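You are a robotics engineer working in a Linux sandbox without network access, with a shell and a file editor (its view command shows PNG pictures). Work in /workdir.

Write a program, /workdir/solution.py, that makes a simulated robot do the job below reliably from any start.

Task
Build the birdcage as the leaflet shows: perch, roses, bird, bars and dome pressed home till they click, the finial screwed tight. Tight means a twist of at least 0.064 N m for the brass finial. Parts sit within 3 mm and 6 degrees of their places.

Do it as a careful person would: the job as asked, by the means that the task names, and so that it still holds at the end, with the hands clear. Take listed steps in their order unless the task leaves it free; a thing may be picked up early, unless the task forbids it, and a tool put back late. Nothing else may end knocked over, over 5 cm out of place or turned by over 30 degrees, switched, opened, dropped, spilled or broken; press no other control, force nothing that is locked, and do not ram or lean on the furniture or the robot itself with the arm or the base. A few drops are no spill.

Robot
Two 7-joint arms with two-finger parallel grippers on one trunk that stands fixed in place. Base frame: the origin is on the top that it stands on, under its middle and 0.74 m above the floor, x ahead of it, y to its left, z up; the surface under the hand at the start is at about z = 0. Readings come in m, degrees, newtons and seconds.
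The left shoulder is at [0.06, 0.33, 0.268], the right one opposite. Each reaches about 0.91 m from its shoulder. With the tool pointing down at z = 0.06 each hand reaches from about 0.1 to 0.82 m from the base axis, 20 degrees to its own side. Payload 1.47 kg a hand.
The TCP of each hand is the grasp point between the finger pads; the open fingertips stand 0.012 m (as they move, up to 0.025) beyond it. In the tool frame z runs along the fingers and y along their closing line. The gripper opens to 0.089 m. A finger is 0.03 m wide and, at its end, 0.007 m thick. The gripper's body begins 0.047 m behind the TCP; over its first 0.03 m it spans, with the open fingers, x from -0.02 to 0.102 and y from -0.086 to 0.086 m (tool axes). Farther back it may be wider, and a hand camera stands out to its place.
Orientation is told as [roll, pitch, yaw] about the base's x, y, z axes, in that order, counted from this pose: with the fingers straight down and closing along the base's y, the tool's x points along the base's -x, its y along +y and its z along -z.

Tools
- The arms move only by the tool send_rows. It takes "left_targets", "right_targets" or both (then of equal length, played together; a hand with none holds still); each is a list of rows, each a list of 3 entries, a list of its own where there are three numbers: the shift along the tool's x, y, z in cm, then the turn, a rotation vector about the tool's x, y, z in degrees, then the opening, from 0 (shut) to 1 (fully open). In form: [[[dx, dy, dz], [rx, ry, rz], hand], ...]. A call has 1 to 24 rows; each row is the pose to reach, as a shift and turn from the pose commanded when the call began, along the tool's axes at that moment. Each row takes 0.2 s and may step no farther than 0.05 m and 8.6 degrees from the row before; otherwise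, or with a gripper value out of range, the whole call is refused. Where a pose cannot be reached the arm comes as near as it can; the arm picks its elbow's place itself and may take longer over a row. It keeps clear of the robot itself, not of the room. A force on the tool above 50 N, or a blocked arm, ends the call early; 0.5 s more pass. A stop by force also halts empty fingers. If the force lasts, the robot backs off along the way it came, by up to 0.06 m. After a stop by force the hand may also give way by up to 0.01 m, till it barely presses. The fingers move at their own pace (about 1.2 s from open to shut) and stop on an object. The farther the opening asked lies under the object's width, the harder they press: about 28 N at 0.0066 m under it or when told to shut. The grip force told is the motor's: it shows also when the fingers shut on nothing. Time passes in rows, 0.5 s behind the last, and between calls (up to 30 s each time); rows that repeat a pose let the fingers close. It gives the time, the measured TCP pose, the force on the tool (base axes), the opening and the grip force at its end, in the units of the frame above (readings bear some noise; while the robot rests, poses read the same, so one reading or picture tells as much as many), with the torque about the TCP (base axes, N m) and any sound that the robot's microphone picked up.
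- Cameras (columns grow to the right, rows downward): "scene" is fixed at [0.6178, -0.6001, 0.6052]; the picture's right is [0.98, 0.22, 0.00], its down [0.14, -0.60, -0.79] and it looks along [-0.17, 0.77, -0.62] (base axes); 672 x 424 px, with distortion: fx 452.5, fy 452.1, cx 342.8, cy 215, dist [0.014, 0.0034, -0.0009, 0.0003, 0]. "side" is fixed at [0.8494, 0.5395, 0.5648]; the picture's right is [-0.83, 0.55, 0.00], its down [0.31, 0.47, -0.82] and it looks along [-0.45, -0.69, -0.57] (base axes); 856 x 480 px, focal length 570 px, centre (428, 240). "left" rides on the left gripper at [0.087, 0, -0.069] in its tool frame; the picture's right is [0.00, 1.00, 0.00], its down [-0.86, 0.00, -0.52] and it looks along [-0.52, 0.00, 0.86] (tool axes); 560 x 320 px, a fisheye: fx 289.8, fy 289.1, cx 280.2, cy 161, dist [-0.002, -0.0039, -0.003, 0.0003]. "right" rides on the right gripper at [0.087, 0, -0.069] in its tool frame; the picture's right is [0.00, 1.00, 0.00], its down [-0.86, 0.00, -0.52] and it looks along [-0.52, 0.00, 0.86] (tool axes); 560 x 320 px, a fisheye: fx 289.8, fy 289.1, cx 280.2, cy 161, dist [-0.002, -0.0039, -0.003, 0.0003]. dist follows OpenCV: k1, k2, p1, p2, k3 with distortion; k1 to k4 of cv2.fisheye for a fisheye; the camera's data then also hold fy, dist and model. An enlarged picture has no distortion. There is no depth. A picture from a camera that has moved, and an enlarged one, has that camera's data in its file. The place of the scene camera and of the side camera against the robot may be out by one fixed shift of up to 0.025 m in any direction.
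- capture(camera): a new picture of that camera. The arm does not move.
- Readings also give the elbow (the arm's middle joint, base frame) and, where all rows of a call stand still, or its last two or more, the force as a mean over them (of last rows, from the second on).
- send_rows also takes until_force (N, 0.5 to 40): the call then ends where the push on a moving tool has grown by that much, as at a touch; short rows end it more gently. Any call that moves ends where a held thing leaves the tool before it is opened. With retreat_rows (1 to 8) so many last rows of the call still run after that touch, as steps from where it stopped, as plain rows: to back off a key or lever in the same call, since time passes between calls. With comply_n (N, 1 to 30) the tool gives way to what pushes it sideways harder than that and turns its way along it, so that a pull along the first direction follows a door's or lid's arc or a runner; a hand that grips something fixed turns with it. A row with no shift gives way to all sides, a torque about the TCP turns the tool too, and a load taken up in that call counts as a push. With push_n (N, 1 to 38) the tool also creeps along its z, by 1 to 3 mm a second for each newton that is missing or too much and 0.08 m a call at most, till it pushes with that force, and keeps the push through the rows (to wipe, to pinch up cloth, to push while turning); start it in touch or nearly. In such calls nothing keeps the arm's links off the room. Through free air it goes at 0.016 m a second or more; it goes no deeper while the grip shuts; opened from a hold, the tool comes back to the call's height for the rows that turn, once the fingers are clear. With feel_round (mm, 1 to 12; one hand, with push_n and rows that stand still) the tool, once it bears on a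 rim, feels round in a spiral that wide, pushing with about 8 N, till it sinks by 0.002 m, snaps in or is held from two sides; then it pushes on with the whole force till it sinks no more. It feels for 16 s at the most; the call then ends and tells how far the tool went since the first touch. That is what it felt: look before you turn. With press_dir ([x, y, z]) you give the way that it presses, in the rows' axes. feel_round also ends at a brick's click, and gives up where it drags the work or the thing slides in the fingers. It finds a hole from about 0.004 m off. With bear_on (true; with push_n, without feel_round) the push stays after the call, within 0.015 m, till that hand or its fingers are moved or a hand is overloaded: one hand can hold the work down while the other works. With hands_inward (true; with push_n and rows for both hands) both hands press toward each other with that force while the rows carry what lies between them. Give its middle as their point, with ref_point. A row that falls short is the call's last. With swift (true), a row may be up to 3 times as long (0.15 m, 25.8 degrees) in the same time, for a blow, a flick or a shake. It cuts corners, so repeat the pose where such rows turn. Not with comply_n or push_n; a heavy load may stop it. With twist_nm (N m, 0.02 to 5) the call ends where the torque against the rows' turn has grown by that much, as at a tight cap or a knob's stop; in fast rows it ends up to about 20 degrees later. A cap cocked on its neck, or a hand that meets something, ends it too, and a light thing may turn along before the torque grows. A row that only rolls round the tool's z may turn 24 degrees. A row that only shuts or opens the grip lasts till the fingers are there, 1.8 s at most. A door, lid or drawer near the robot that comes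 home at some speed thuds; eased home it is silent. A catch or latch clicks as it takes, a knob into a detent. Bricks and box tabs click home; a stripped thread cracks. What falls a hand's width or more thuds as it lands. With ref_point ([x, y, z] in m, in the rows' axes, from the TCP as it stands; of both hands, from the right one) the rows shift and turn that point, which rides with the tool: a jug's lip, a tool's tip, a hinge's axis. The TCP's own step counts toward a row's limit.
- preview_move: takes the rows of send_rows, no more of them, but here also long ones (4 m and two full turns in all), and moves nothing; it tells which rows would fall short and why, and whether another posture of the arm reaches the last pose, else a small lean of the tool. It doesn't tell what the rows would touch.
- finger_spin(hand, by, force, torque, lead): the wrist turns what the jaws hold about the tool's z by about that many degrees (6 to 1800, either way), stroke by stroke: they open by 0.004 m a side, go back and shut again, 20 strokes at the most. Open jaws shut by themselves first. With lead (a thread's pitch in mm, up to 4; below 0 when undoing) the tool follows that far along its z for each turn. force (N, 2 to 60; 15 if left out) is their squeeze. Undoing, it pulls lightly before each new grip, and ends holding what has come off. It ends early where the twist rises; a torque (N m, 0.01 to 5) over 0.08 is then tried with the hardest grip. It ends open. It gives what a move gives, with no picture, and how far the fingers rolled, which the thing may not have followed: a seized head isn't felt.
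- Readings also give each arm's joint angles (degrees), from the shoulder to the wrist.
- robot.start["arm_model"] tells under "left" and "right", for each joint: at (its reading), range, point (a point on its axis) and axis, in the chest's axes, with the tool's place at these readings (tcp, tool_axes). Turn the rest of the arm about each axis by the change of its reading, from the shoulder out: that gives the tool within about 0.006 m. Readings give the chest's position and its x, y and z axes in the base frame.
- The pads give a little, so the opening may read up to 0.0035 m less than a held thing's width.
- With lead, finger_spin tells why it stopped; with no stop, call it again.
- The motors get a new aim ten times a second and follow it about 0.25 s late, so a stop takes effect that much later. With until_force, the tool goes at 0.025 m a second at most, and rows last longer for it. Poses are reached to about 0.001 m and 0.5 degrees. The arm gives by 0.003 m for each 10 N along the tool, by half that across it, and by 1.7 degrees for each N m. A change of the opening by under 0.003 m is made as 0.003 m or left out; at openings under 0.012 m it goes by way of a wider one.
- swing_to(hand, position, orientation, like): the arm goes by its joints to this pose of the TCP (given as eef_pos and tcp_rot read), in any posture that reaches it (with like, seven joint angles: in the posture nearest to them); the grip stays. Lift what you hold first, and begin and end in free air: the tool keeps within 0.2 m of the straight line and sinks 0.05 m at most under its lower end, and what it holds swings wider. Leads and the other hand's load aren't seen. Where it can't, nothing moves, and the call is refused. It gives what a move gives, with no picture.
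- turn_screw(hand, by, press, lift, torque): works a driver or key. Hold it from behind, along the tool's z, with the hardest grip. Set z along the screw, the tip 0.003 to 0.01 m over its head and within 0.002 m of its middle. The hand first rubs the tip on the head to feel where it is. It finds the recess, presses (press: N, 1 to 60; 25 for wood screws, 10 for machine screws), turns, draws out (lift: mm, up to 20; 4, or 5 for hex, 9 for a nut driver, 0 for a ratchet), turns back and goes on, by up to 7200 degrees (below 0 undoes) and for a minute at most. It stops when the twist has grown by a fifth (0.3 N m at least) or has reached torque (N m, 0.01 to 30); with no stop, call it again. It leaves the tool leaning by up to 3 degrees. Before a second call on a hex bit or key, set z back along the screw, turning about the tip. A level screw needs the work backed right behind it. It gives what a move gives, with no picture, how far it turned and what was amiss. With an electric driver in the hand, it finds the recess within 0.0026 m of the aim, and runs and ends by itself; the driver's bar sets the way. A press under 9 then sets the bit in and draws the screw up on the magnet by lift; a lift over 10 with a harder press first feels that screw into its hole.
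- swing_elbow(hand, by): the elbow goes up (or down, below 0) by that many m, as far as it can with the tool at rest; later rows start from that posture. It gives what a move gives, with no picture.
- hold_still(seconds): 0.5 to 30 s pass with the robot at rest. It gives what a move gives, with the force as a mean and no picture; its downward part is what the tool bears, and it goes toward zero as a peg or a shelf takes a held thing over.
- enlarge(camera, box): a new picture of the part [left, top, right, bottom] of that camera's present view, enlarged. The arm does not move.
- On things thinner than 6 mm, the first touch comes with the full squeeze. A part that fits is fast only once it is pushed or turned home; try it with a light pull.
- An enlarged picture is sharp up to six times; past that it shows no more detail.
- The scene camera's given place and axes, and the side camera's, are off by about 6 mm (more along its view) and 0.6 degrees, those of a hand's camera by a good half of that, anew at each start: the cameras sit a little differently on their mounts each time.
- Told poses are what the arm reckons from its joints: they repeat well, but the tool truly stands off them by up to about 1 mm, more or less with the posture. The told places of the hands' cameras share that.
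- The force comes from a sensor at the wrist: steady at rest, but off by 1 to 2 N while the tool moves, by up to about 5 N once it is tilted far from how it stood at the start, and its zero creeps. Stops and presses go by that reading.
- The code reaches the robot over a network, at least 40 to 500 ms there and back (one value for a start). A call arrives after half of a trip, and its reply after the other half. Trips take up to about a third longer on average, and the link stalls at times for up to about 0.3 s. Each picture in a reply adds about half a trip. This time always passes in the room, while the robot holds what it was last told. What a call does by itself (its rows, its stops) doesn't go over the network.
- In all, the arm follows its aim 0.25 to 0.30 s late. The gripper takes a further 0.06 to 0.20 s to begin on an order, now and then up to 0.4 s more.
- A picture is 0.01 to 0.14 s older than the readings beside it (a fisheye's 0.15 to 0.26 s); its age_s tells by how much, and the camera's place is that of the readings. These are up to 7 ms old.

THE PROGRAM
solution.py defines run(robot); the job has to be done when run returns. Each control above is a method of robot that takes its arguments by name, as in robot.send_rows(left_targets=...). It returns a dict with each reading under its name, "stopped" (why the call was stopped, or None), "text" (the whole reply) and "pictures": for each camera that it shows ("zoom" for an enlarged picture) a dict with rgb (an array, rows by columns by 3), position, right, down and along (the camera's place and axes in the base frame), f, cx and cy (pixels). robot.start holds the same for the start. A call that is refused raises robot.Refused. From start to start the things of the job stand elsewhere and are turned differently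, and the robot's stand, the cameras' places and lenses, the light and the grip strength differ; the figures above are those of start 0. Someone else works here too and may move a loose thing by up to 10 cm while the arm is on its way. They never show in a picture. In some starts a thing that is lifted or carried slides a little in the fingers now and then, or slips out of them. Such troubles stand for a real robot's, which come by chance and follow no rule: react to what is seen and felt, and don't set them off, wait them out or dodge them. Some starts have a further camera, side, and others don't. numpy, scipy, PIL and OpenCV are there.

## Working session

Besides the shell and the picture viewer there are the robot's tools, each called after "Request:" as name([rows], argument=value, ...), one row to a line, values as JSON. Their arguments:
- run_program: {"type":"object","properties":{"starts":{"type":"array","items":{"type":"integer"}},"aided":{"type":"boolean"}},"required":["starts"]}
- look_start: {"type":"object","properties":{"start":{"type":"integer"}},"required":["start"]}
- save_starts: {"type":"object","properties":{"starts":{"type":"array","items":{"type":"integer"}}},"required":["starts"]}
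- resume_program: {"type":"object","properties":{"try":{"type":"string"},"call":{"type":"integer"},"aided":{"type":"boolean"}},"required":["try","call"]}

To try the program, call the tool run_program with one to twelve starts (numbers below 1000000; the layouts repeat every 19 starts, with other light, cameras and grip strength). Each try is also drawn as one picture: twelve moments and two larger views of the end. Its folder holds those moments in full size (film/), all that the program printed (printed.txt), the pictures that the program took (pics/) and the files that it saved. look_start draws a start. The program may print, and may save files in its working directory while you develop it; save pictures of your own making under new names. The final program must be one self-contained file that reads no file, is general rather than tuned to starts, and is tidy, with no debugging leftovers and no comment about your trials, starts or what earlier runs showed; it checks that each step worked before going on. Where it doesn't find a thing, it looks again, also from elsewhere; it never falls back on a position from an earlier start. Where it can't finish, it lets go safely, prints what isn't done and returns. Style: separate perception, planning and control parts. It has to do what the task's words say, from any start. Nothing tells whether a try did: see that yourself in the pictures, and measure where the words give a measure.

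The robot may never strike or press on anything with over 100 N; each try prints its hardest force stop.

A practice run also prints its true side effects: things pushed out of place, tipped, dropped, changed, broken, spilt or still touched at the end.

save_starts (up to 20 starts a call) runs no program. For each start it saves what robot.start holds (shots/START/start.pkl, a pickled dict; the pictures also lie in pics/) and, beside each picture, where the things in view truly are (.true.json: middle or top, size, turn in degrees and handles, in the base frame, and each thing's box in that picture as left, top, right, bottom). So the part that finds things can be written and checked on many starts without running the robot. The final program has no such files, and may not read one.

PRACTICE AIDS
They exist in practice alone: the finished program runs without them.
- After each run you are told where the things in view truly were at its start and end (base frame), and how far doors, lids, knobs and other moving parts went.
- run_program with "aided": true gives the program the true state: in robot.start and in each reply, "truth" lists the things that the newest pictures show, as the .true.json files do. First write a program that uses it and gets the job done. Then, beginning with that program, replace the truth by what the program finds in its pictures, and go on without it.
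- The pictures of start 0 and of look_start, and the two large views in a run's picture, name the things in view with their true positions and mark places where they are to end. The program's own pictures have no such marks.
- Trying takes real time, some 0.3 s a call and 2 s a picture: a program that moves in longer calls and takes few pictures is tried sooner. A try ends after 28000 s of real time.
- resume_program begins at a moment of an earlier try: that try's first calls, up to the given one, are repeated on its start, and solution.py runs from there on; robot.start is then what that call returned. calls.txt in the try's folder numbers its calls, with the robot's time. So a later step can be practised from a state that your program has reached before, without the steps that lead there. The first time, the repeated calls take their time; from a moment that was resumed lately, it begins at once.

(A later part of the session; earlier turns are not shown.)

```bash
cd /workdir && ls && wc -l src/*.py && cat src/a_geometry.py src/b_shapes.py
```

```text
L
build.py
dev
dump.py
grid.py
pics
runs
shots
solution.py
src
start0
v
x
  102 src/a_geometry.py
  180 src/b_shapes.py
  278 src/c_vision.py
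  371 src/d_finding.py
  420 src/e_planning.py
  217 src/f_control.py
  350 src/g_job.py
 1918 total
"""Builds the birdcage: perch, roses, bird, bars, ring, dome and finial, in the leaflet's order.

The file has six parts: geometry, the shapes of the parts, perception, planning, control and the job.
Lengths are in metres and angles in degrees, except in the shapes, which are given in millimetres.
"""
import copy
import functools
import heapq
import itertools
from dataclasses import dataclass, replace

import cv2
import numpy as np
from scipy.spatial import cKDTree
from scipy.spatial.transform import Rotation

# ======================================================================================================
# Geometry: a pose is a 4 x 4 matrix
# ======================================================================================================

MM = 0.001
X, Y, Z = np.eye(3)
ORIGIN = np.zeros(3)
FINGERS_DOWN = np.diag([-1.0, 1.0, -1.0])


def unit(vector):
    vector = np.asarray(vector, float)
    return vector / np.linalg.norm(vector)


def turn(axis, angle):
    return cv2.Rodrigues(unit(axis) * np.radians(angle))[0]


def turn_vector(rotation):
    return Rotation.from_matrix(rotation).as_rotvec()


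def heading(angle):
    return turn(Z, angle)[:, 0]


def bearing(vector):
    return np.degrees(np.arctan2(vector[1], vector[0]))


def angle_between(a, b):
    return np.degrees(np.arccos(np.clip(unit(a) @ unit(b), -1, 1)))


def axes(z, x):
    """The rotation with this z axis whose x axis lies nearest to x."""
    z = unit(z)
    x = unit(x - z * (z @ x))
    return np.column_stack([x, np.cross(z, x), z])


def pose(rotation=np.eye(3), position=ORIGIN):
    result = np.eye(4)
    result[:3, :3], result[:3, 3] = rotation, position
    return result


def inverse(frame):
    return pose(frame[:3, :3].T, -frame[:3, :3].T @ frame[:3, 3])


def carry(frame, points):
    return np.asarray(points) @ frame[:3, :3].T + frame[:3, 3]


def shifted(frame, shift):
    return pose(frame[:3, :3], frame[:3, 3] + shift)


def twisted(frame, twist, pivot):
    """The frame shifted by twist[:3] and turned about the pivot by the rotation vector twist[3:]."""
    rotation = cv2.Rodrigues(np.asarray(twist[3:], float))[0]
    return pose(rotation, pivot - rotation @ pivot + twist[:3]) @ frame


def twist_to(start, end):
    """The shift and the rotation vector, about the start's origin, that lead from one pose to another."""
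    return np.r_[end[:3, 3] - start[:3, 3], turn_vector(end[:3, :3] @ start[:3, :3].T)]


def turned_from(start, end):
    """How far one pose is turned against another, clockwise as seen from above: from -45 to 315 degrees."""
    return (bearing(start[:3, 0]) - bearing(end[:3, 0]) + 45) % 360 - 45


def between(start, end, share):
    return twisted(start, twist_to(start, end) * share, start[:3, 3])


def fingers_down(position, yaw):
    return pose(turn(Z, yaw) @ FINGERS_DOWN, position)


def backed(tool, distance):
    return shifted(tool, -distance * tool[:3, 2])


# ======================================================================================================
# Shapes: unions of convex solids, each given by points on its surface. A part's origin is the middle of
# the face with which it bears on its seat, and its z axis points up when it is fitted.
# ======================================================================================================

class Shape:
    """solids make the outline; each of the rings is a centre and the radii of level circles that show there."""

    def __init__(self, solids, rings=(), known_by_rings=False):
        self.solids = [np.asarray(solid) * MM for solid in solids]
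        self.rings = [(np.array(centre) * MM, np.array(radii) * MM) for centre, *radii in rings]
        self.known_by_rings = known_by_rings
        points = np.vstack(self.solids)
        self.middle = (points.min(0) + points.max(0)) / 2
        self.radius = np.linalg.norm(points - self.middle, axis=1).max()
        self.cloud = thinned(points, 2 * MM)
        self.outlined_up_to = points[:, 2].max() + MM

    def foot(self):
        """This shape with only its peg and the face that it bears on outlined."""
        foot = copy.copy(self)
        foot.outlined_up_to = 0.5 * MM
        return foot


def thinned(points, spacing):
    return points[np.unique(np.round(points / spacing), axis=0, return_index=True)[1]]


def circle(radius, height, count=48):
    angles = np.linspace(0, 2 * np.pi, count, endpoint=False)
    return np.column_stack([radius * np.cos(angles), radius * np.sin(angles), np.full(count, height)])


def lathe(*profile, count=48):
    """A convex solid of revolution through these (height, radius) pairs."""
    heights, radii = np.array(profile, float).T
    levels = np.union1d(heights, np.arange(heights[0], heights[-1], 4))
    return np.vstack([circle(np.interp(z, heights, radii), z, count) for z in levels])


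def ellipsoid(centre, radii, pitch=0, count=500):
    heights = np.linspace(-1, 1, count)
    angles = np.arange(count) * np.pi * (3 - np.sqrt(5))
    widths = np.sqrt(1 - heights ** 2)
    ball = np.column_stack([widths * np.cos(angles), widths * np.sin(angles), heights])
    return (ball * radii) @ turn(Y, pitch).T + centre


def rod(start, end, radius, end_radius=None):
    along = np.subtract(end, start)
    profile = (0, radius), (np.linalg.norm(along), radius if end_radius is None else end_radius)
    return carry(pose(axes(along, Y), start), lathe(*profile, count=16))


def block(low, high, spacing):
    """Points on the faces of a box."""
    ticks = [np.linspace(a, b, int(abs(b - a) / spacing) + 2) for a, b in zip(low, high)]
    points = np.stack(np.meshgrid(*ticks), axis=-1).reshape(-1, 3)
    return points[np.any((points == low) | (points == high), axis=1)]


def annulus(inner, outer, bottom, top, pieces=24):
    edges = [circle(radius, z, 4 * pieces) for radius in (inner, outer) for z in (bottom, top)]
    return [np.vstack([np.roll(edge, -4 * piece, 0)[:5] for edge in edges]) for piece in range(pieces)]


def spun(points, angles):
    return [np.asarray(points) @ turn(Z, angle).T for angle in angles]


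# The plinth's x axis points to the side on which the roses stand.
BAR_ANGLES = 22.5 + 45 * np.arange(8)
BAR_HOLES = spun([52, 0, 0], BAR_ANGLES)
ROSE_HOLES = [np.array([19.9, side * 21, 0]) for side in (-1, 1)]

PLINTH_BODY = [np.vstack([lathe((-17, 63), (-4, 63), (0, 60.5), count=96)] + [circle(r, 0) for r in range(5, 60, 5)])]
PLINTH_HOLES = ([(ORIGIN, 4.15, 5.55)] + [(hole, 2.2, 3.65) for hole in ROSE_HOLES]
                + [(hole, 3.1, 4.55) for hole in BAR_HOLES])
PLINTH = Shape(PLINTH_BODY)
PERCH = Shape([lathe((-10, 2.9), (-8.9, 3.95), (0, 3.95)), lathe((0, 9), (2.8, 9), (6.5, 5)),
               lathe((6.5, 5), (16.4, 6.75), (29.5, 5)), lathe((29.5, 5), (33.5, 7), (40, 7), (41, 6.1))])
ROSE = Shape([lathe((-9, 1.1), (-7.9, 1.9), (0, 1.9)), lathe((0, 4.8), (1, 5)),
              lathe((1.5, 14), (3, 15.3), (8, 13), (13, 5))])
BIRD = Shape([lathe((-9, 1.1), (-7.9, 1.9), (0, 1.9)), lathe((0, 5), (3, 5)),
              ellipsoid((0, 0, 12.2), (17.4, 10.8, 11)), ellipsoid((-12.3, 0, 24.2), (7.45, 7.45, 7.45)),
              rod((-18, 0, 24.2), (-24.7, 0, 24.2), 2, 0.2), ellipsoid((20, 0, 20), (11.9, 5.9, 2.2), -32)]
             + [ellipsoid((3.4, side * 8.3, 14.5), (11.5, 3, 5.2), -14) for side in (-1, 1)])
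BAR = Shape([lathe((-10, 2), (-9, 2.95), (0, 2.95)), lathe((0, 5), (3.7, 5), (6.5, 3.2)), lathe((6.5, 3), (88, 3)),
             lathe((88, 3), (93, 6), (99.3, 6), (100, 5.3)), lathe((100, 2.95), (107, 2.95), (110, 1.5))])
RING = Shape(annulus(43, 61, 0, 9), [((0, 0, 9), 43.3), ((0, 0, 9), 60.5)]
             + [(hole + (0, 0, 9), 3.4) for hole in BAR_HOLES], True)
RIB = [(45 * np.cos(angle), 0, 3.3 + 45 * np.sin(angle)) for angle in np.radians(np.linspace(0, 78, 7))]
DOME = Shape(annulus(40, 42.8, -7, 0) + annulus(40, 48, 0, 3.2)
             + [piece for ends in zip(RIB, RIB[1:]) for piece in spun(rod(*ends, 1.6), BAR_ANGLES)]
             + [lathe((45, 11), (61, 11), (62, 10)), lathe((62, 3), (70, 3), (71, 2.2))],
             [((0, 0, 3.2), 40), ((0, 0, 62), 10), ((0, 0, 71), 2.2)])
FINIAL = Shape([lathe((0, 9.3), (3, 12), (12, 12), (22, 3)), lathe((22, 3), (27, 1))])
STAND = Shape([lathe((-14, 9), (0, 6.5))], [(ORIGIN, 6.5)])


@dataclass(frozen=True, eq=False)
class Kind:
    name: str
    shape: Shape
    colour: str
    count: int
    period: int          # the turn about its z axis after which it looks the same; 0 for a round thing
    rests: tuple         # the ways it may rest: (what is up in its own frame, mm above the surface)
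    peg: float = 0.0     # how far it reaches into its seat
    entry: float = 4.5 * MM      # the depth from which on it is surely in the seat and not on its rim

    def alike(self, place, step=15):
        """All the poses that can't be told from this one."""
        if not self.period:
            place = pose(axes(place[:3, 2], Z + X / 20), place[:3, 3])
        return [place @ pose(turn(Z, angle)) for angle in range(0, 360, self.period or step)]


plinth = Kind('plinth', PLINTH, 'mint', 1, 0, ((Z, 0),))
ring = Kind('ring', RING, 'mint', 1, 45, ((Z, 8), (Z, 0)), 10 * MM)
dome = Kind('dome', DOME, 'white', 1, 45, ((Z, 0),), 7 * MM, 3.2 * MM)
bird = Kind('bird', BIRD, 'blue', 1, 360,
            ((Z, 5), *(((-0.07, side * 0.94, tilt), 0) for side in (-1, 1) for tilt in (-0.35, 0.35))), 9 * MM)
rose = Kind('rose', ROSE, 'mauve', 2, 0, ((Z, 0), (Z, 5), ((0.65, 0, 0.76), 0)), 9 * MM)
finial = Kind('finial', FINIAL, 'brass', 1, 0, ((Z, 0), (X, 0), ((0.79, 0, -0.61), 0)), 9 * MM, 2 * MM)
perch = Kind('perch', PERCH, 'wood', 1, 0, (((1, 0, -0.055), 0),), 10 * MM)
bar = Kind('bar', BAR, 'white', 8, 0, ((X, 0),), 10 * MM)
stand = Kind('stand', STAND, 'wood', 24, 0, ((Z, 0),))

# What each part is fitted to, in the plinth's frame.
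HOLES = Shape(PLINTH_BODY, PLINTH_HOLES, True)
HOSTS = {perch: HOLES, rose: HOLES, bird: HOLES, bar: HOLES,
         ring: Shape([solid / MM + hole for hole in BAR_HOLES for solid in BAR.solids[2:]]),
         dome: Shape(annulus(43, 61, 100, 109), [(hole + (0, 0, 109), 3.4) for hole in BAR_HOLES], True),
         finial: Shape([solid / MM + (0, 0, 109) for solid in DOME.solids], [((0, 0, 171), 10), ((0, 0, 180), 2.2)])}

BOARD_HEIGHT, PLINTH_TOP = 11 * MM, 28 * MM
LEAFLET_HEIGHT, LEAFLET_SLOPE = 0.27, 1.45
FULL_OPENING = 0.0888


@dataclass(eq=False)
class Thing:
    kind: Kind
    place: np.ndarray
    score: float = 0.0

    @property
    def middle(self):
        return carry(self.place, self.kind.shape.middle)

    @property
    def cloud(self):
        return carry(self.place, self.kind.shape.cloud)


def fingertips(opening):
    """How far the fingertips stand beyond the tool's centre point; the fingers swing on 55 mm links."""
    return np.sqrt(0.055 ** 2 - (opening / 2 - 0.0089) ** 2) - 0.03


@functools.lru_cache(maxsize=None)
def gripper_boxes(opening):
    """The lowest and highest corners of boxes, in the tool's frame, that together hold the gripper."""
    tip, pad = fingertips(opening) / MM, opening / 2 / MM
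    knuckle, knuckle_height = (np.interp(opening, (0, 0.03, FULL_OPENING), at) for at in ((55, 69, 89), (-25, -34, -54)))
    side = [((-16, pad, tip - 42), (16, pad + 6.5, tip)), ((-10, pad, tip - 50), (10, pad + 13.5, tip - 9)),
            ((-16, pad, -80), (16, pad + 30, tip - 42)), ((-17, pad, -95), (17, knuckle, knuckle_height))]
    other_side = [((low[0], -high[1], low[2]), (high[0], -low[1], high[2])) for low, high in side]
    body = [((-24, -54, -80), (32, 54, -45)), ((-41, -54, -190), (41, 54, -80)), ((-59, -19, -123), (-30, 19, -79)),
            ((30, -16, -130), (80, 16, -85)), ((74, -16, -105), (112, 16, -64))]
    return np.array(side + other_side + body) * MM


@functools.lru_cache(maxsize=None)
def gripper_solids(opening):
    return [block(low, high, 6 * MM) for low, high in gripper_boxes(opening)]
```

```bash
cd /workdir && cat src/c_vision.py
```

```text
# ======================================================================================================
# Perception, part 1: pictures, and fitting the outline of a shape to the edges in them
# ======================================================================================================

DIRECTIONS = 12       # edge directions told apart when searching
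CLEAR_EDGE = 2.0      # change of colour per pixel from which on an edge counts in full
USUAL_BOARD_HUE = np.array([0.28, -0.01])
COLOURS = (           # log(red / green) and log(blue / green), less those of the pink board
    ('pink', 0, 0), ('pink', 0.09, -0.01), ('mint', -0.35, -0.08), ('mint', -0.33, -0.03), ('white', -0.22, -0.05),
    ('white', -0.13, -0.09), ('blue', -0.44, 0.09), ('mauve', -0.07, 0.22), ('mauve', 0.1, 0.14), ('mauve', 0.1, 0.35),
    ('wood', -0.07, -0.28), ('wood', 0.04, -0.38), ('brass', 0, -0.8))


def hues(rgb):
    logs = np.log(cv2.GaussianBlur(rgb.astype(np.float32), (0, 0), 0.8) + 4)
    return logs[..., ::2] - logs[..., 1:2]


def board_hue(rgb, expected):
    """The hue of the pink board in a picture, which stands for the cast of the camera and the light."""
    seen = hues(rgb)[::3, ::3].reshape(-1, 2)
    pinkish = np.all(np.abs(seen - expected - (0.03, -0.02)) < (0.17, 0.14), axis=1)
    return np.median(seen[pinkish], axis=0) if pinkish.mean() > 0.08 else expected


class Picture:
    """The colours and the edges of one picture, and the lens that took it."""

    def __init__(self, data, cast):
        lab = cv2.cvtColor(data['rgb'].astype(np.float32) / 255, cv2.COLOR_RGB2Lab)
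        self.size = np.array(lab.shape[1::-1])
        self.focal = np.array([data['f'], data.get('fy', data['f'])])
        self.centre = np.array([data['cx'], data['cy']])
        self.fisheye = np.array(data['dist']) if data.get('model') == 'fisheye' else None
        self.smooth = cv2.GaussianBlur(lab * np.float32([1, 2, 2]), (0, 0), 0.9)
        red, blue = np.moveaxis(hues(data['rgb']) - np.float32(cast), 2, 0)
        self._colours = np.argmin([(red - colour[1]) ** 2 + (blue - colour[2]) ** 2 for colour in COLOURS], axis=0)
        self._edges = {}

    def coloured(self, name):
        return np.array([colour[0] == name for colour in COLOURS])[self._colours]

    def bent(self, angle):
        return angle * np.polyval(np.r_[self.fisheye[::-1], 1], angle ** 2)

    def project(self, points):
        if self.fisheye is None:
            flat = points[:, :2] / np.maximum(points[:, 2:], MM)
        else:
            across = np.maximum(np.hypot(points[:, 0], points[:, 1]), 1e-9)
            flat = points[:, :2] * (self.bent(np.minimum(np.arctan2(across, points[:, 2]), 1.4)) / across)[:, None]
        return flat * self.focal + self.centre

    def rays(self, pixels):
        flat = (pixels - self.centre) / self.focal
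        if self.fisheye is not None:
            angle = seen = np.maximum(np.linalg.norm(flat, axis=1), 1e-9)
            for _ in range(4):
                angle = angle + seen - self.bent(angle)
            flat = flat * (np.tan(angle) / seen)[:, None]
        return np.column_stack([flat, np.ones(len(flat))])

    def contains(self, pixels, margin=2):
        return np.all((pixels >= margin) & (pixels < self.size - margin - 1), axis=-1)

    def edges(self, cell):
        """For each direction, how clear an edge across it lies in each cell of so many pixels."""
        if cell not in self._edges:
            dx, dy = (cv2.Sobel(self.smooth, -1, *order, scale=1 / 8) for order in ((1, 0), (0, 1)))
            xx, xy, yy = (cv2.blur((a * b).sum(2), (3, 3)) for a, b in ((dx, dx), (dx, dy), (dy, dy)))
            strength = np.sqrt(np.abs(xx + yy)) + 1e-6
            cosine, sine = (xx - yy) / strength ** 2, 2 * xy / strength ** 2
            maps = []
            for angle in np.arange(DIRECTIONS) * 2 * np.pi / DIRECTIONS:
                agrees = np.clip(3 * (cosine * np.float32(np.cos(angle)) + sine * np.float32(np.sin(angle))) - 1.6, 0, 1)
                clear = agrees * strength ** 2 / (strength ** 2 + CLEAR_EDGE ** 2)
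                maps.append(cv2.blur(clear, (cell | 1, cell | 1))[::cell, ::cell])
            self._edges[cell] = np.array(maps)
        return self._edges[cell]


@dataclass
class View:
    """A picture, the pose of its camera, and a mask of what stands in front of the things looked for."""
    picture: Picture
    camera: np.ndarray
    hidden: np.ndarray

    def project(self, points):
        return self.picture.project(carry(inverse(self.camera), np.atleast_2d(points)))

    def pixel_size(self, point):
        return np.linalg.norm(point - self.camera[:3, 3]) / self.picture.focal[0]

    def shows(self, pixels):
        return self.picture.contains(pixels) & (looked_up(self.hidden, pixels) == 0)

    def ray(self, pixel):
        return unit(self.camera[:3, :3] @ self.picture.rays(pixel[None])[0])

    def relative_to(self, frame):
        return replace(self, camera=inverse(frame) @ self.camera)

    def silhouette(self, solids, place):
        mask = np.zeros(self.hidden.shape, np.uint8)
        for solid in solids:
            local = carry(inverse(self.camera) @ place, solid)
            local = local[local[:, 2] > 5 * MM]
            if len(local) > 2:
                hull = cv2.convexHull(np.clip(self.picture.project(local), -9000, 9000).astype(np.float32))
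                cv2.fillConvexPoly(mask, np.round(hull * 16).astype(np.int32), 1, shift=4)
        return mask

    def behind(self, solids, place, margin=1.5 * MM):
        """This view, with these solids added to what hides."""
        width = 2 * int(margin / self.pixel_size(place[:3, 3]) + 1.5) + 1
        return replace(self, hidden=self.hidden | cv2.dilate(self.silhouette(solids, place), np.ones((width, width))))


def looked_up(image, pixels):
    columns, rows = np.moveaxis(np.clip(np.round(pixels).astype(int), 0, np.array(image.shape[1::-1]) - 1), -1, 0)
    return image[rows, columns]


def sampled(image, pixels):
    return cv2.remap(image, pixels.astype(np.float32), None, cv2.INTER_LINEAR, borderMode=cv2.BORDER_REPLICATE)


def along_polygon(points, pixels, spacing):
    """Evenly spaced places on a closed polygon: their points in space, their pixels and their normals."""
    sides = np.roll(pixels, -1, 0) - pixels
    lengths = np.linalg.norm(sides, axis=1) + 1e-9
    ends = np.cumsum(lengths)
    places = np.arange(spacing / 2, ends[-1], spacing)
    side = np.searchsorted(ends, places)
    share = (1 - (ends[side] - places) / lengths[side])[:, None]
    return (points[side] + share * (np.roll(points, -1, 0) - points)[side], pixels[side] + share * sides[side],
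            sides[side, ::-1] * (1, -1) / lengths[side, None])


def border(solids, local, view, spacing):
    """The curve round the silhouette of solids that have this pose in the camera's frame."""
    covered, borders = np.zeros(view.hidden.shape, np.uint8), []
    for solid in solids:
        pixels = np.clip(view.picture.project(carry(local, solid)), -2000, 2000)
        hull = cv2.convexHull(pixels.astype(np.float32), returnPoints=False)[:, 0]
        cv2.fillConvexPoly(covered, np.round(pixels[hull] * 16).astype(np.int32), 1, shift=4)
        borders.append(along_polygon(solid[hull], pixels[hull], spacing))
    return chosen(joined(borders), lambda _, pixels, normals: looked_up(covered, pixels + 2 * normals) == 0)


def outline(shape, place, view):
    """The visible curves of a shape, each as points in its own frame, their pixels and their normals."""
    local = inverse(view.camera) @ place
    spacing = max(2.0, 0.5 * MM / view.pixel_size(carry(place, shape.middle)))
    curves = []
    for centre, radii in shape.rings:
        if inverse(local)[2, 3] > centre[2]:
            circles = [circle(radius, 0, 48 if radius < 20 * MM else 128) + centre for radius in radii]
            curves.append(joined([along_polygon(points, view.picture.project(carry(local, points)), spacing)
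                                  for points in circles]))
    if not (curves and shape.known_by_rings):
        curves.append(border(shape.solids, local, view, spacing))
    return [chosen(curve, lambda points, pixels, _: view.shows(pixels) & (points[:, 2] < shape.outlined_up_to))
            for curve in curves]


def joined(curves):
    return tuple(map(np.vstack, zip(*curves)))


def chosen(curve, test):
    keep = test(*curve)
    return tuple(column[keep] for column in curve)


def best_shift(view, pixels, normals, reach, pixel_size):
    """The shift in the picture, up to reach, that lays most of an outline on edges, and how much it lays."""
    cell = int(np.clip(0.6 * MM / pixel_size, 1, 4))
    maps = view.picture.edges(cell)
    every = max(1, len(pixels) // 200)
    steps = np.arange(-int(reach / pixel_size / cell + 1), int(reach / pixel_size / cell + 1) + 1)
    direction = np.round(np.arctan2(normals[::every, 1], normals[::every, 0]) / np.pi * DIRECTIONS).astype(int)
    cells = np.round(pixels[::every] / cell).astype(int)
    columns = np.clip(cells[:, 0, None, None] + steps[None, None, :], 0, maps.shape[2] - 1)
    rows = np.clip(cells[:, 1, None, None] + steps[None, :, None], 0, maps.shape[1] - 1)
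    scores = maps[direction[:, None, None] % DIRECTIONS, rows, columns].mean(0)
    row, column = np.unravel_index(np.argmax(scores), scores.shape)
    return steps[[column, row]] * cell, scores[row, column]


def nearest_edges(view, pixels, normals, reach):
    """How far along each normal the clearest near edge lies (pixels), and how clear it is (0 to 1)."""
    steps = np.arange(-int(2 * reach) - 3, int(2 * reach) + 4) / 2
    across = pixels[:, None] + steps[:, None] * normals[:, None]
    sideways = (normals[:, ::-1] * (1, -1))[:, None]
    left, middle, right = (sampled(view.picture.smooth, across + side * sideways) for side in (-1.5, 0, 1.5))
    profile = (left + middle + right) / 3
    change = np.linalg.norm(profile[:, 2:] - profile[:, :-2], axis=2)
    askew = np.linalg.norm(left - right, axis=2)[:, 1:-1] / 3
    inner = change[:, 1:-1]
    peaks = (inner >= change[:, :-2]) & (inner > change[:, 2:])
    worth = np.maximum(inner - askew[:, 1:-1], 0) * peaks
    best = np.argmax(np.sqrt(worth) * np.exp(-0.5 * (steps[2:-2] / reach) ** 2), axis=1)
    index = np.arange(len(best))
    before, peak, after = (change[index, best + step] for step in range(3))
    offset = steps[2:-2][best] + np.clip(0.25 * (after - before) / np.maximum(2 * peak - before - after, 1e-6), -0.5, 0.5)
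    worth = worth[index, best]
    return offset, worth ** 2 / (worth ** 2 + CLEAR_EDGE ** 2)


def spread(shift, tilt):
    """How far a pose may be off: shifts in mm and turns in degrees, each one number or one per axis."""
    return np.r_[np.broadcast_to(shift, 3) * MM, np.radians(np.broadcast_to(tilt, 3))]


FIXED = spread(1e-3, 1e-3)


@dataclass
class Fit:
    place: np.ndarray
    score: float                  # the share of the visible outline that lies on edges
    last_score: float             # that share in the last of the views
    camera_error: np.ndarray      # a correction that all the cameras share, in their own axes


def fit(shape, guess, views, leeway, reach=4 * MM, pivot=None, camera_leeway=FIXED):
    """The pose near the guess at which the shape's outline lies best on the edges of all the views."""
    pivot = carry(guess, shape.middle) if pivot is None else pivot
    scale = np.r_[leeway, camera_leeway]
    free = np.flatnonzero(scale > np.r_[FIXED, FIXED])
    state = np.zeros(12)

    def placed(state):
        values = state * scale
        return twisted(guess, values[:6], pivot), twisted(np.eye(4), values[6:], ORIGIN)

    def misses(state, matches):
        place, error = placed(state)
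        return np.concatenate([
            ((view.picture.project(carry(inverse(view.camera @ error) @ place, points)) - pixels) * normals).sum(1) / noise
            for view, points, pixels, normals, _, noise in matches])

    def matched(stage):
        place, error = placed(state)
        for view in views:
            seen, size = replace(view, camera=view.camera @ error), view.pixel_size(pivot)
            curves = outline(shape, place, seen)
            for points, pixels, normals in curves if stage == 'by curve' else [joined(curves)]:
                if len(points) < 10:
                    continue
                if stage in ('as a whole', 'by curve'):
                    shift, _ = best_shift(seen, pixels, normals, reach if stage == 'as a whole' else 2.5 * MM, size)
                    yield view, points, pixels + shift, normals, np.ones(len(points)), max(MM / size, 2)
                else:
                    width = max(stage / size, 1.5)
                    offsets, clear = nearest_edges(seen, pixels, normals, width)
                    yield view, points, pixels + offsets[:, None] * normals, normals, clear, width / 2

    for stage in ['as a whole', 'by curve' if shape.known_by_rings else 1.5 * MM, MM, 0.7 * MM, 0.5 * MM, 0.35 * MM]:
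        matches = list(matched(stage))
        if not matches:
            return Fit(guess, 0.0, 0.0, np.eye(4))
        clear = np.concatenate([match[4] for match in matches])
        for step in range(3):
            miss = misses(state, matches)
            if step == 0:
                slopes = np.column_stack([misses(state + 1e-3 * np.eye(12)[i], matches) - miss for i in free]) / 1e-3
            weights = 0.2 * clear / (1 if step == 0 and isinstance(stage, str) else 1 + miss ** 2) ** 2
            state[free] -= np.linalg.solve(slopes.T @ (slopes * weights[:, None]) + np.eye(len(free)),
                                           slopes.T @ (weights * miss) + state[free])
    on_edges = clear * (np.abs(misses(state, matches)) < 2)
    in_last = on_edges[-len(matches[-1][1]):].mean() if matches[-1][0] is views[-1] else 0.0
    place, error = placed(state)
    return Fit(place, on_edges.mean(), in_last, error)
```

```bash
cd /workdir && cat src/d_finding.py
```

```text
# ======================================================================================================
# Perception, part 2: finding the things on the table
# ======================================================================================================

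CELL = 2 * MM
TABLE = np.array([[0.18, -0.62], [0.66, 0.62]])      # the corners of the area that is searched
ROSE_MARKS = np.array([8.5 * Z, 3 * Z]) * MM         # a rose's bud and the middle of its petals
SEEN, SURE = 0.17, 0.35                              # scores from which on a thing is taken to be there


def area_round(point, radius):
    return np.array([point[:2] - radius, point[:2] + radius])


def cells_of(area):
    return np.stack(np.meshgrid(*(np.arange(low, high, CELL) for low, high in area.T), indexing='ij'), axis=-1)


def ground_map(views, colour, cells, height):
    """For each cell at this height, the share of the views that show this colour there; steep views count most."""
    points = np.insert(cells.reshape(-1, 2), 2, height, axis=1)
    coloured, seen = 0, 1e-9
    for view in views:
        pixels, rays = view.project(points), view.camera[:3, 3] - points
        weight = view.shows(pixels) * (rays[:, 2] ** 2 / (rays ** 2).sum(1)) ** 4
        coloured, seen = coloured + weight * looked_up(view.picture.coloured(colour), pixels), seen + weight
    return (coloured / seen).reshape(cells.shape[:2]).astype(np.float32)


def largest_patch(views, colour, area, height):
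    """The places in the largest patch of this colour, with its gaps closed and its thin parts left out."""
    cells = cells_of(area)
    mask = (ground_map(views, colour, cells, height) > 0.5).astype(np.uint8)
    for operation in (cv2.MORPH_CLOSE, cv2.MORPH_OPEN):
        mask = cv2.morphologyEx(mask, operation, np.ones((7, 7)))
    count, labels, sizes, _ = cv2.connectedComponentsWithStats(mask)
    return cells[labels == (1 + np.argmax(sizes[1:, cv2.CC_STAT_AREA]) if count > 1 else -1)]


def resting(kind, up, lift):
    """A pose in which the kind rests on a surface at height 0, with its middle over the origin."""
    rotation = axes(up, X + Z / 100).T
    middle, lowest = rotation @ kind.shape.middle, (kind.shape.cloud @ rotation[2]).min()
    return pose(rotation, (-middle[0], -middle[1], lift * MM - lowest))


@functools.lru_cache(maxsize=None)
def attitudes(kind):
    return [pose(turn(Z, angle)) @ resting(kind, up, lift) for up, lift in kind.rests
            for angle in np.arange(0, (kind.period or 1) if abs(up[2]) == 1 else 360, 7.5)]


def footprint(shape, place):
    """A filter for ground maps that gives 1 where the shape's plan is filled and all round it is empty."""
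    half = int(shape.radius / CELL) + 5
    plan = np.zeros((2 * half + 1, 2 * half + 1), np.uint8)
    for solid in shape.solids:
        hull = cv2.convexHull((carry(place, solid)[:, 1::-1] / CELL + half).astype(np.float32))
        cv2.fillConvexPoly(plan, np.round(hull * 16).astype(np.int32), 1, shift=4)
    margin = cv2.dilate(plan, np.ones((7, 7))) - cv2.dilate(plan, np.ones((3, 3)))
    return (plan / plan.sum() - 0.6 * margin / margin.sum()).astype(np.float32)


def colour_share(kind, place, views):
    """How much of what the views show of the kind's silhouette has the kind's colour."""
    masks = [view.silhouette(kind.shape.solids, place) > view.hidden for view in views]
    return (sum(view.picture.coloured(kind.colour)[mask].sum() for view, mask in zip(views, masks))
            / max(sum(mask.sum() for mask in masks), 1))


def edge_share(shape, place, view, reach):
    _, pixels, normals = joined(outline(shape, place, view))
    size = view.pixel_size(carry(place, shape.middle))
    return best_shift(view, pixels, normals, reach, size)[1] if len(pixels) >= 10 else 0.0


def leeway_of(kind, place):
    """How far a resting thing may be off a guess; one that stands upright hardly leans."""
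    height, tilt = (0.3, 0.2) if kind in (plinth, stand) else (1, 0.5 if place[2, 2] > 0.999 else 5)
    return spread((5, 5, height), (tilt, tilt, 6))


def sharpest(views, points):
    """For each place of a camera, the view that shows these points best."""
    best = {}
    for view in sorted(views, key=lambda view: -view.pixel_size(points[0])):
        share, place = view.picture.contains(view.project(points)).mean(), tuple(np.round(view.camera[:3, 3], 2))
        if share > (0.9 if place in best else 0.4):
            best[place] = view
    return list(best.values())


def distinct(things):
    """The things that fit well enough, best first, and each only once."""
    kept = []
    for thing in sorted(things, key=lambda thing: -thing.score):
        if thing.score > SEEN and all(np.linalg.norm(thing.middle - other.middle) > 0.015 for other in kept):
            kept.append(thing)
    return kept


def fit_held(load, views):
    """Fits a thing in the fingers to views from all round it: first as a whole, then by the peg that has to enter."""
    shape, peg = load.kind.shape, -load.kind.peg / 2 * Z
    first = fit(shape.foot() if load.kind is rose else shape, load.place, views, spread(3, 5), 8 * MM,
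                camera_leeway=spread(1, 0.1))
    if load.kind is finial:
        return first
    views = [replace(view, camera=view.camera @ first.camera_error) for view in views]
    return fit(shape.foot(), first.place, views, spread(1, 0.3), 1.5 * MM, carry(first.place, peg), spread(0.3, 0.01))


def rose_marks(view, point):
    """The pixel of the bud of a rose near a point and the hull round its petals; None if the bud isn't in sight."""
    size, (column, row) = view.pixel_size(point), view.project(point)[0]
    rows, columns = np.indices(view.hidden.shape)
    mauve = view.picture.coloured('mauve') & (view.hidden == 0) & (np.hypot(columns - column, rows - row) < 0.03 / size)
    lightness, red, yellow = np.moveaxis(view.picture.smooth, 2, 0)
    purple = cv2.GaussianBlur((red - yellow) / (lightness + 10) * mauve, (0, 0), 3 * MM / size)
    bud = np.unravel_index(np.argmax(purple), purple.shape)
    dense = cv2.GaussianBlur(np.float32(mauve), (0, 0), 1.2 * MM / size) > 0.08
    labels = cv2.connectedComponents(np.uint8(dense))[1]
    petals = mauve & (labels == labels[bud]) & (np.hypot(columns - bud[1], rows - bud[0]) < 0.022 / size)
    if petals.sum() * size ** 2 < 60 * MM ** 2 or not view.shows(bud[::-1] + circle(6 * MM / size, 0, 12)[:, :2]).all():
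        return None
    return np.array(bud[::-1]), np.float32(cv2.convexHull(cv2.findNonZero(np.uint8(petals))))


def centre_of(hull):
    moments = cv2.moments(hull)
    return np.array([moments['m10'], moments['m01']]) / max(moments['m00'], 1)


def overlap(hull, other):
    """The area that two hulls share, over that which they cover together."""
    shared = cv2.intersectConvexConvex(hull, other)[0]
    return shared / (cv2.contourArea(hull) + cv2.contourArea(other) - shared)


def fit_rose(guesses, views):
    """A rose's ragged edge tells little; it is placed, from the best of these guesses, by its bud and its petals' hull."""
    middle = carry(guesses[0], ROSE.middle)
    sightings = [(view, *marks) for view in views for marks in [rose_marks(view, middle)] if marks]

    def fitted(guess):
        slopes, misses, overlaps = [np.diag([0.02, 0.02, 0.5])], [ORIGIN], []
        for view, bud, hull in sightings:
            petals = cv2.convexHull(np.float32(view.project(carry(guess, ROSE.solids[-1]))))
            overlaps.append(overlap(hull, np.float32(petals + centre_of(hull) - centre_of(petals))))
            whole = min(1.1 * cv2.contourArea(hull) / cv2.contourArea(petals), 1) ** 6
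            for point, pixel, weight in zip(carry(guess, ROSE_MARKS), (bud, centre_of(hull)), (1, whole)):
                slopes.append(weight * axes(view.ray(pixel), X + Y)[:, :2].T)
                misses.append(slopes[-1] @ (view.camera[:3, 3] - point))
        shift, (squares,) = np.linalg.lstsq(np.vstack(slopes), np.concatenate(misses))[:2]
        likeness = np.exp(-squares / len(sightings) / (3 * MM) ** 2) * np.mean(overlaps) ** 2
        return Thing(rose, shifted(guess, shift), likeness)

    return max(map(fitted, guesses), key=lambda thing: thing.score) if sightings else Thing(rose, guesses[0])


class Scene:
    """What is known of the table: the board, the leaflet, the loose things and what is built so far."""

    def __init__(self):
        self.table = TABLE                    # the corners of the part of that area that is table
        self.board = pose(), np.zeros(2)      # its pose, and half its size
        self.leaflet = 0, 0, 0                # the x of its foot, and its least and greatest y
        self.known = False                    # whether the things are still thought to be where they were seen
        self.loose = []
        self.plinth = None
        self.built = []                       # the fitted things, with their places told in the plinth's frame

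    def cage(self):
        if self.plinth is None:
            return []
        return [self.plinth] + [Thing(thing.kind, self.plinth.place @ thing.place) for thing in self.built]

    def things(self, *besides):
        """All the things but these things and those of these kinds."""
        return [thing for thing in self.cage() + self.loose if thing not in besides and thing.kind not in besides]

    def of_kind(self, kind):
        return [thing for thing in self.loose if thing.kind is kind]

    def beyond_board(self, spots):
        """How far outside the board's edge these places (x, y) lie."""
        place, half = self.board
        return (np.abs((spots - place[:2, 3]) @ place[:2, :2]) - half).max(-1)

    def surface(self, spots):
        return BOARD_HEIGHT * (self.beyond_board(spots) < 0)

    def support(self, spot):
        """The height of what a thing rests on at a place (x, y)."""
        on_plinth = self.plinth and np.linalg.norm(spot - self.plinth.place[:2, 3]) < 0.06
        return PLINTH_TOP if on_plinth else self.surface(spot)

    def rests_at(self, kind, spot):
        return [shifted(place, (*spot, self.support(spot))) for place in attitudes(kind)]

    def unsunk(self, kind, place):
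        """This pose, raised if the kind would reach below the surface there."""
        cloud = carry(place, kind.shape.cloud)
        return shifted(place, max(self.surface(cloud.mean(0)[:2]) - cloud[:, 2].min(), 0) * Z)

    def behind_leaflet(self, spots, margin=0.0):
        """How far behind the leaflet's foot these places (x, y) lie; 0 before it and beside it."""
        foot, low, high = self.leaflet
        return np.maximum(foot - spots[..., 0], 0) * (spots[..., 1] > low - margin) * (spots[..., 1] < high + margin)

    def screened(self, view, point, others):
        """The view, with those of the other things hidden that may stand between the camera and this point."""
        for thing in others:
            towards, own = point - view.camera[:3, 3], thing.middle - view.camera[:3, 3]
            if (np.linalg.norm(np.cross(own, unit(towards))) < thing.kind.shape.radius + 0.07
                    and (thing.kind is rose or thing.cloud[:, 2].max() > point[2] + 2 * MM)):
                view = view.behind(thing.kind.shape.solids, thing.place, 0.5 * MM)
        return view

    def read_fixtures(self, views):
        mint, pink = largest_patch(views, 'mint', TABLE, 0), largest_patch(views, 'pink', TABLE, BOARD_HEIGHT)
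        if len(mint):
            self.table = np.percentile(mint, (0.3, 99.7), axis=0)
        if len(pink):
            centre, size, angle = cv2.minAreaRect(pink.astype(np.float32))
            self.board = pose(turn(Z, angle), (*centre, 0)), np.array(size) / 2 + 7 * MM
        white = largest_patch(views, 'white', np.array([[TABLE[0, 0], -0.45], [0.32, 0.45]]), 0)
        if len(white):
            foot = np.percentile(white[:, 0], 99)
            self.leaflet = foot + CELL, *np.percentile(white[np.abs(white[:, 0] - foot + 0.01) < 0.006, 1], (0, 100))

    def misleading(self, colour, cells):
        """Where the floor, the leaflet or the board's rim may have this colour."""
        wrong = self.behind_leaflet(cells, 0.05) > 0.012
        if colour in ('wood', 'brass', 'white'):
            wrong |= np.any((cells < self.table[0] + 0.01) | (cells > self.table[1] - 0.01), axis=-1)
        if colour == 'white':
            wrong |= (self.behind_leaflet(cells - (0.012, 0)) > 0) | (np.abs(self.beyond_board(cells) + 0.005) < 0.01)
        return wrong

    def candidates(self, kind, views, area, most):
        """Groups of poses: one group for each of the spots where the colours best suit the kind."""
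        places, cells = attitudes(kind), cells_of(area)
        height = BOARD_HEIGHT + (17 if kind.colour == 'mint' else 9) * MM
        share = ground_map(views, kind.colour, cells, height) * ~self.misleading(kind.colour, cells)
        suits = np.array([cv2.filter2D(share, -1, footprint(kind.shape, place), borderType=cv2.BORDER_CONSTANT)
                          for place in places], np.float16)
        best, apart = suits.max(0), int(0.9 * kind.shape.radius / CELL) + 2
        for _ in range(most):
            peak = np.array(np.unravel_index(np.argmax(best), best.shape))
            if best[tuple(peak)] < 0.25:
                return
            low, high = np.maximum(peak - 4, 0), peak + 5
            near = suits[:, low[0]:high[0], low[1]:high[1]]
            group = []
            for index in np.argsort(-near.max((1, 2)))[:48]:
                spot = area[0] + CELL * (low + np.unravel_index(np.argmax(near[index]), near.shape[1:]))
                group.append(shifted(places[index], (*spot, self.surface(spot) if kind is plinth else self.support(spot))))
            yield group
            low = np.maximum(peak - apart, 0)
            best[low[0]:peak[0] + apart, low[1]:peak[1] + apart] = 0

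    def best_fit(self, kind, places, views, others):
        """The thing of this kind, fitted from the likeliest of these poses, that the views bear out best."""
        middle = carry(places[0], kind.shape.middle)
        views = [self.screened(view, middle, others) for view in sharpest(views, carry(places[0], kind.shape.cloud))]
        views.sort(key=lambda view: view.pixel_size(middle) * (1 if view.shows(view.project(middle))[0] else 3))
        views = views[:3]
        if not views:
            return Thing(kind, places[0])
        if kind is rose:
            return fit_rose(self.rests_at(rose, middle[:2]), views)
        if len(places) > 3:
            places = sorted(places, key=lambda place: -sum(edge_share(kind.shape, place, view, 8 * MM)
                                                           for view in views[:2]))
            places = places[:3] + [place for place in places[3:] if place[2, 2] > 0.99][:1]

        def fitted(place, reach):
            result = fit(kind.shape, place, views, leeway_of(kind, place), reach)
            return Thing(kind, result.place, result.score)

        best = max((fitted(place, 8 * MM) for place in places), key=lambda thing: thing.score)
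        best = max(best, fitted(best.place, 2 * MM), key=lambda thing: thing.score)
        return Thing(kind, self.unsunk(kind, best.place), best.score * colour_share(kind, best.place, views))

    def find(self, kind, views, area, wanted, others, guesses=(), enough=SURE):
        """Up to so many things of this kind that the views show in the area, besides the other things."""
        found = distinct([self.best_fit(kind, [guess], views, others) for guess in guesses])
        sure = [thing for thing in found if thing.score > enough]
        if len(sure) < wanted:
            free = views
            for thing in others + sure:
                if thing.kind.colour == kind.colour:
                    free = [view.behind(thing.kind.shape.solids, thing.place) for view in free]
            groups = self.candidates(kind, free, area, wanted - len(sure) + 2)
            found = distinct(found + [self.best_fit(kind, group, views, others + sure) for group in groups])
        return found[:wanted]

    def read_things(self, views, missing):
        """Finds the stands and the loose parts anew; missing tells how many of each kind are to be found."""
        stands = self.find(stand, views, TABLE, stand.count, self.cage())
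        seats = [pose(position=thing.place[:3, 3]) for thing in stands]
        self.loose = []
        for kind in (ring, dome, bird, rose, finial, perch, bar):
            if missing[kind]:
                self.loose += self.find(kind, views, TABLE, missing[kind], self.things(),
                                        seats if kind in (perch, bar) else ())
        lying = [thing.cloud for thing in self.of_kind(perch) + self.of_kind(finial) if abs(thing.place[2, 2]) < 0.9]
        self.loose += [thing for thing in stands
                       if all(np.linalg.norm(cloud.mean(0) - thing.middle) > np.linalg.norm(cloud.std(0)) for cloud in lying)]

    def cage_turned(self, place, views, step):
        """The plinth's pose, turned about its axis to where the free holes and the coloured parts show best."""
        seats = [thing.place[:3, 3] / MM for thing in self.built]
        free = [hole for hole in PLINTH_HOLES if not any(np.allclose(hole[0], seat) for seat in seats)]
        holes = [Shape(PLINTH_BODY, [hole], True) for hole in free]

        def likeness(turned):
            return (sum(edge_share(hole, turned, view, 1.5 * MM) for hole in holes for view in views) / len(views)
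                    + sum(3 * colour_share(thing.kind, turned @ thing.place, views)
                          for thing in self.built if thing.kind in (rose, bird)))

        return max((place @ pose(turn(Z, angle)) for angle in range(0, 360, step)), key=likeness)

    def read_plinth(self, views):
        """Finds the plinth by its rim and its turn by what is on it, and tells whether it is there."""
        found = self.best_fit(plinth, [self.plinth.place], views, self.cage()[1:]) if self.plinth else None
        if found is None or found.score < SURE:
            found = next(iter(self.find(plinth, views, TABLE, 1, [])), None)
        if found is None or found.score < 0.25:
            return False
        view = min(sharpest(views, found.cloud), key=lambda view: view.pixel_size(found.middle))
        start = pose(axes(Z, (self.plinth or found).place[:3, 0]), (*found.place[:2, 3], PLINTH_TOP))
        place = fit(PLINTH, start, [view], spread((5, 5, 0.01), 0.01), 8 * MM).place
        self.plinth = Thing(plinth, self.cage_turned(place, [view], 3), found.score)
        return True

    def find_again(self, thing, view):
        """Looks for a loose thing round its place in a close view, and tells whether it is there."""
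        found = self.find(thing.kind, [view], area_round(thing.middle, 0.03), 1, self.things(thing), [thing.place], 0.6)
        if found:
            thing.place, thing.score = found[0].place, found[0].score
        return bool(found)

    def refit(self, thing, views):
        """Sets a loose thing's place by close views, and tells whether the last of them bears that out."""
        views = [self.screened(view, thing.middle, self.things(thing)) for view in views]
        if thing.kind is rose:
            found = fit_rose(self.rests_at(rose, thing.middle[:2]), views[-3:])
            there = found.score > SURE and rose_marks(views[-1], thing.middle) is not None
            thing.place = found.place if there else thing.place
            return there
        result = fit(thing.kind.shape, thing.place, views[-3:], leeway_of(thing.kind, thing.place), 4 * MM)
        if result.last_score > 0.3:
            thing.place = self.unsunk(thing.kind, result.place)
        return result.last_score > 0.3

    def refit_cage(self, views, host):
        """Sets the plinth's place by close views of a host, and tells whether they bear that out."""
        place = self.plinth.place
        top = carry(place, host.cloud)[:, 2].max()
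        for thing in self.things():
            if np.linalg.norm(thing.middle - self.plinth.middle) < 0.2 and thing.cloud[:, 2].max() > top + 3 * MM:
                views = [view.behind(thing.kind.shape.solids, thing.place) for view in views]
        result = fit(host, place, views, spread((4, 4, 1), (0.2, 0.2, 4)), 8 * MM)
        note('sight', result.score, twist_to(place, result.place) / spread(1, 1), views=views, shape=host, place=result.place)
        if result.score > 0.5:
            self.plinth.place = result.place
        return result.score > 0.5
```

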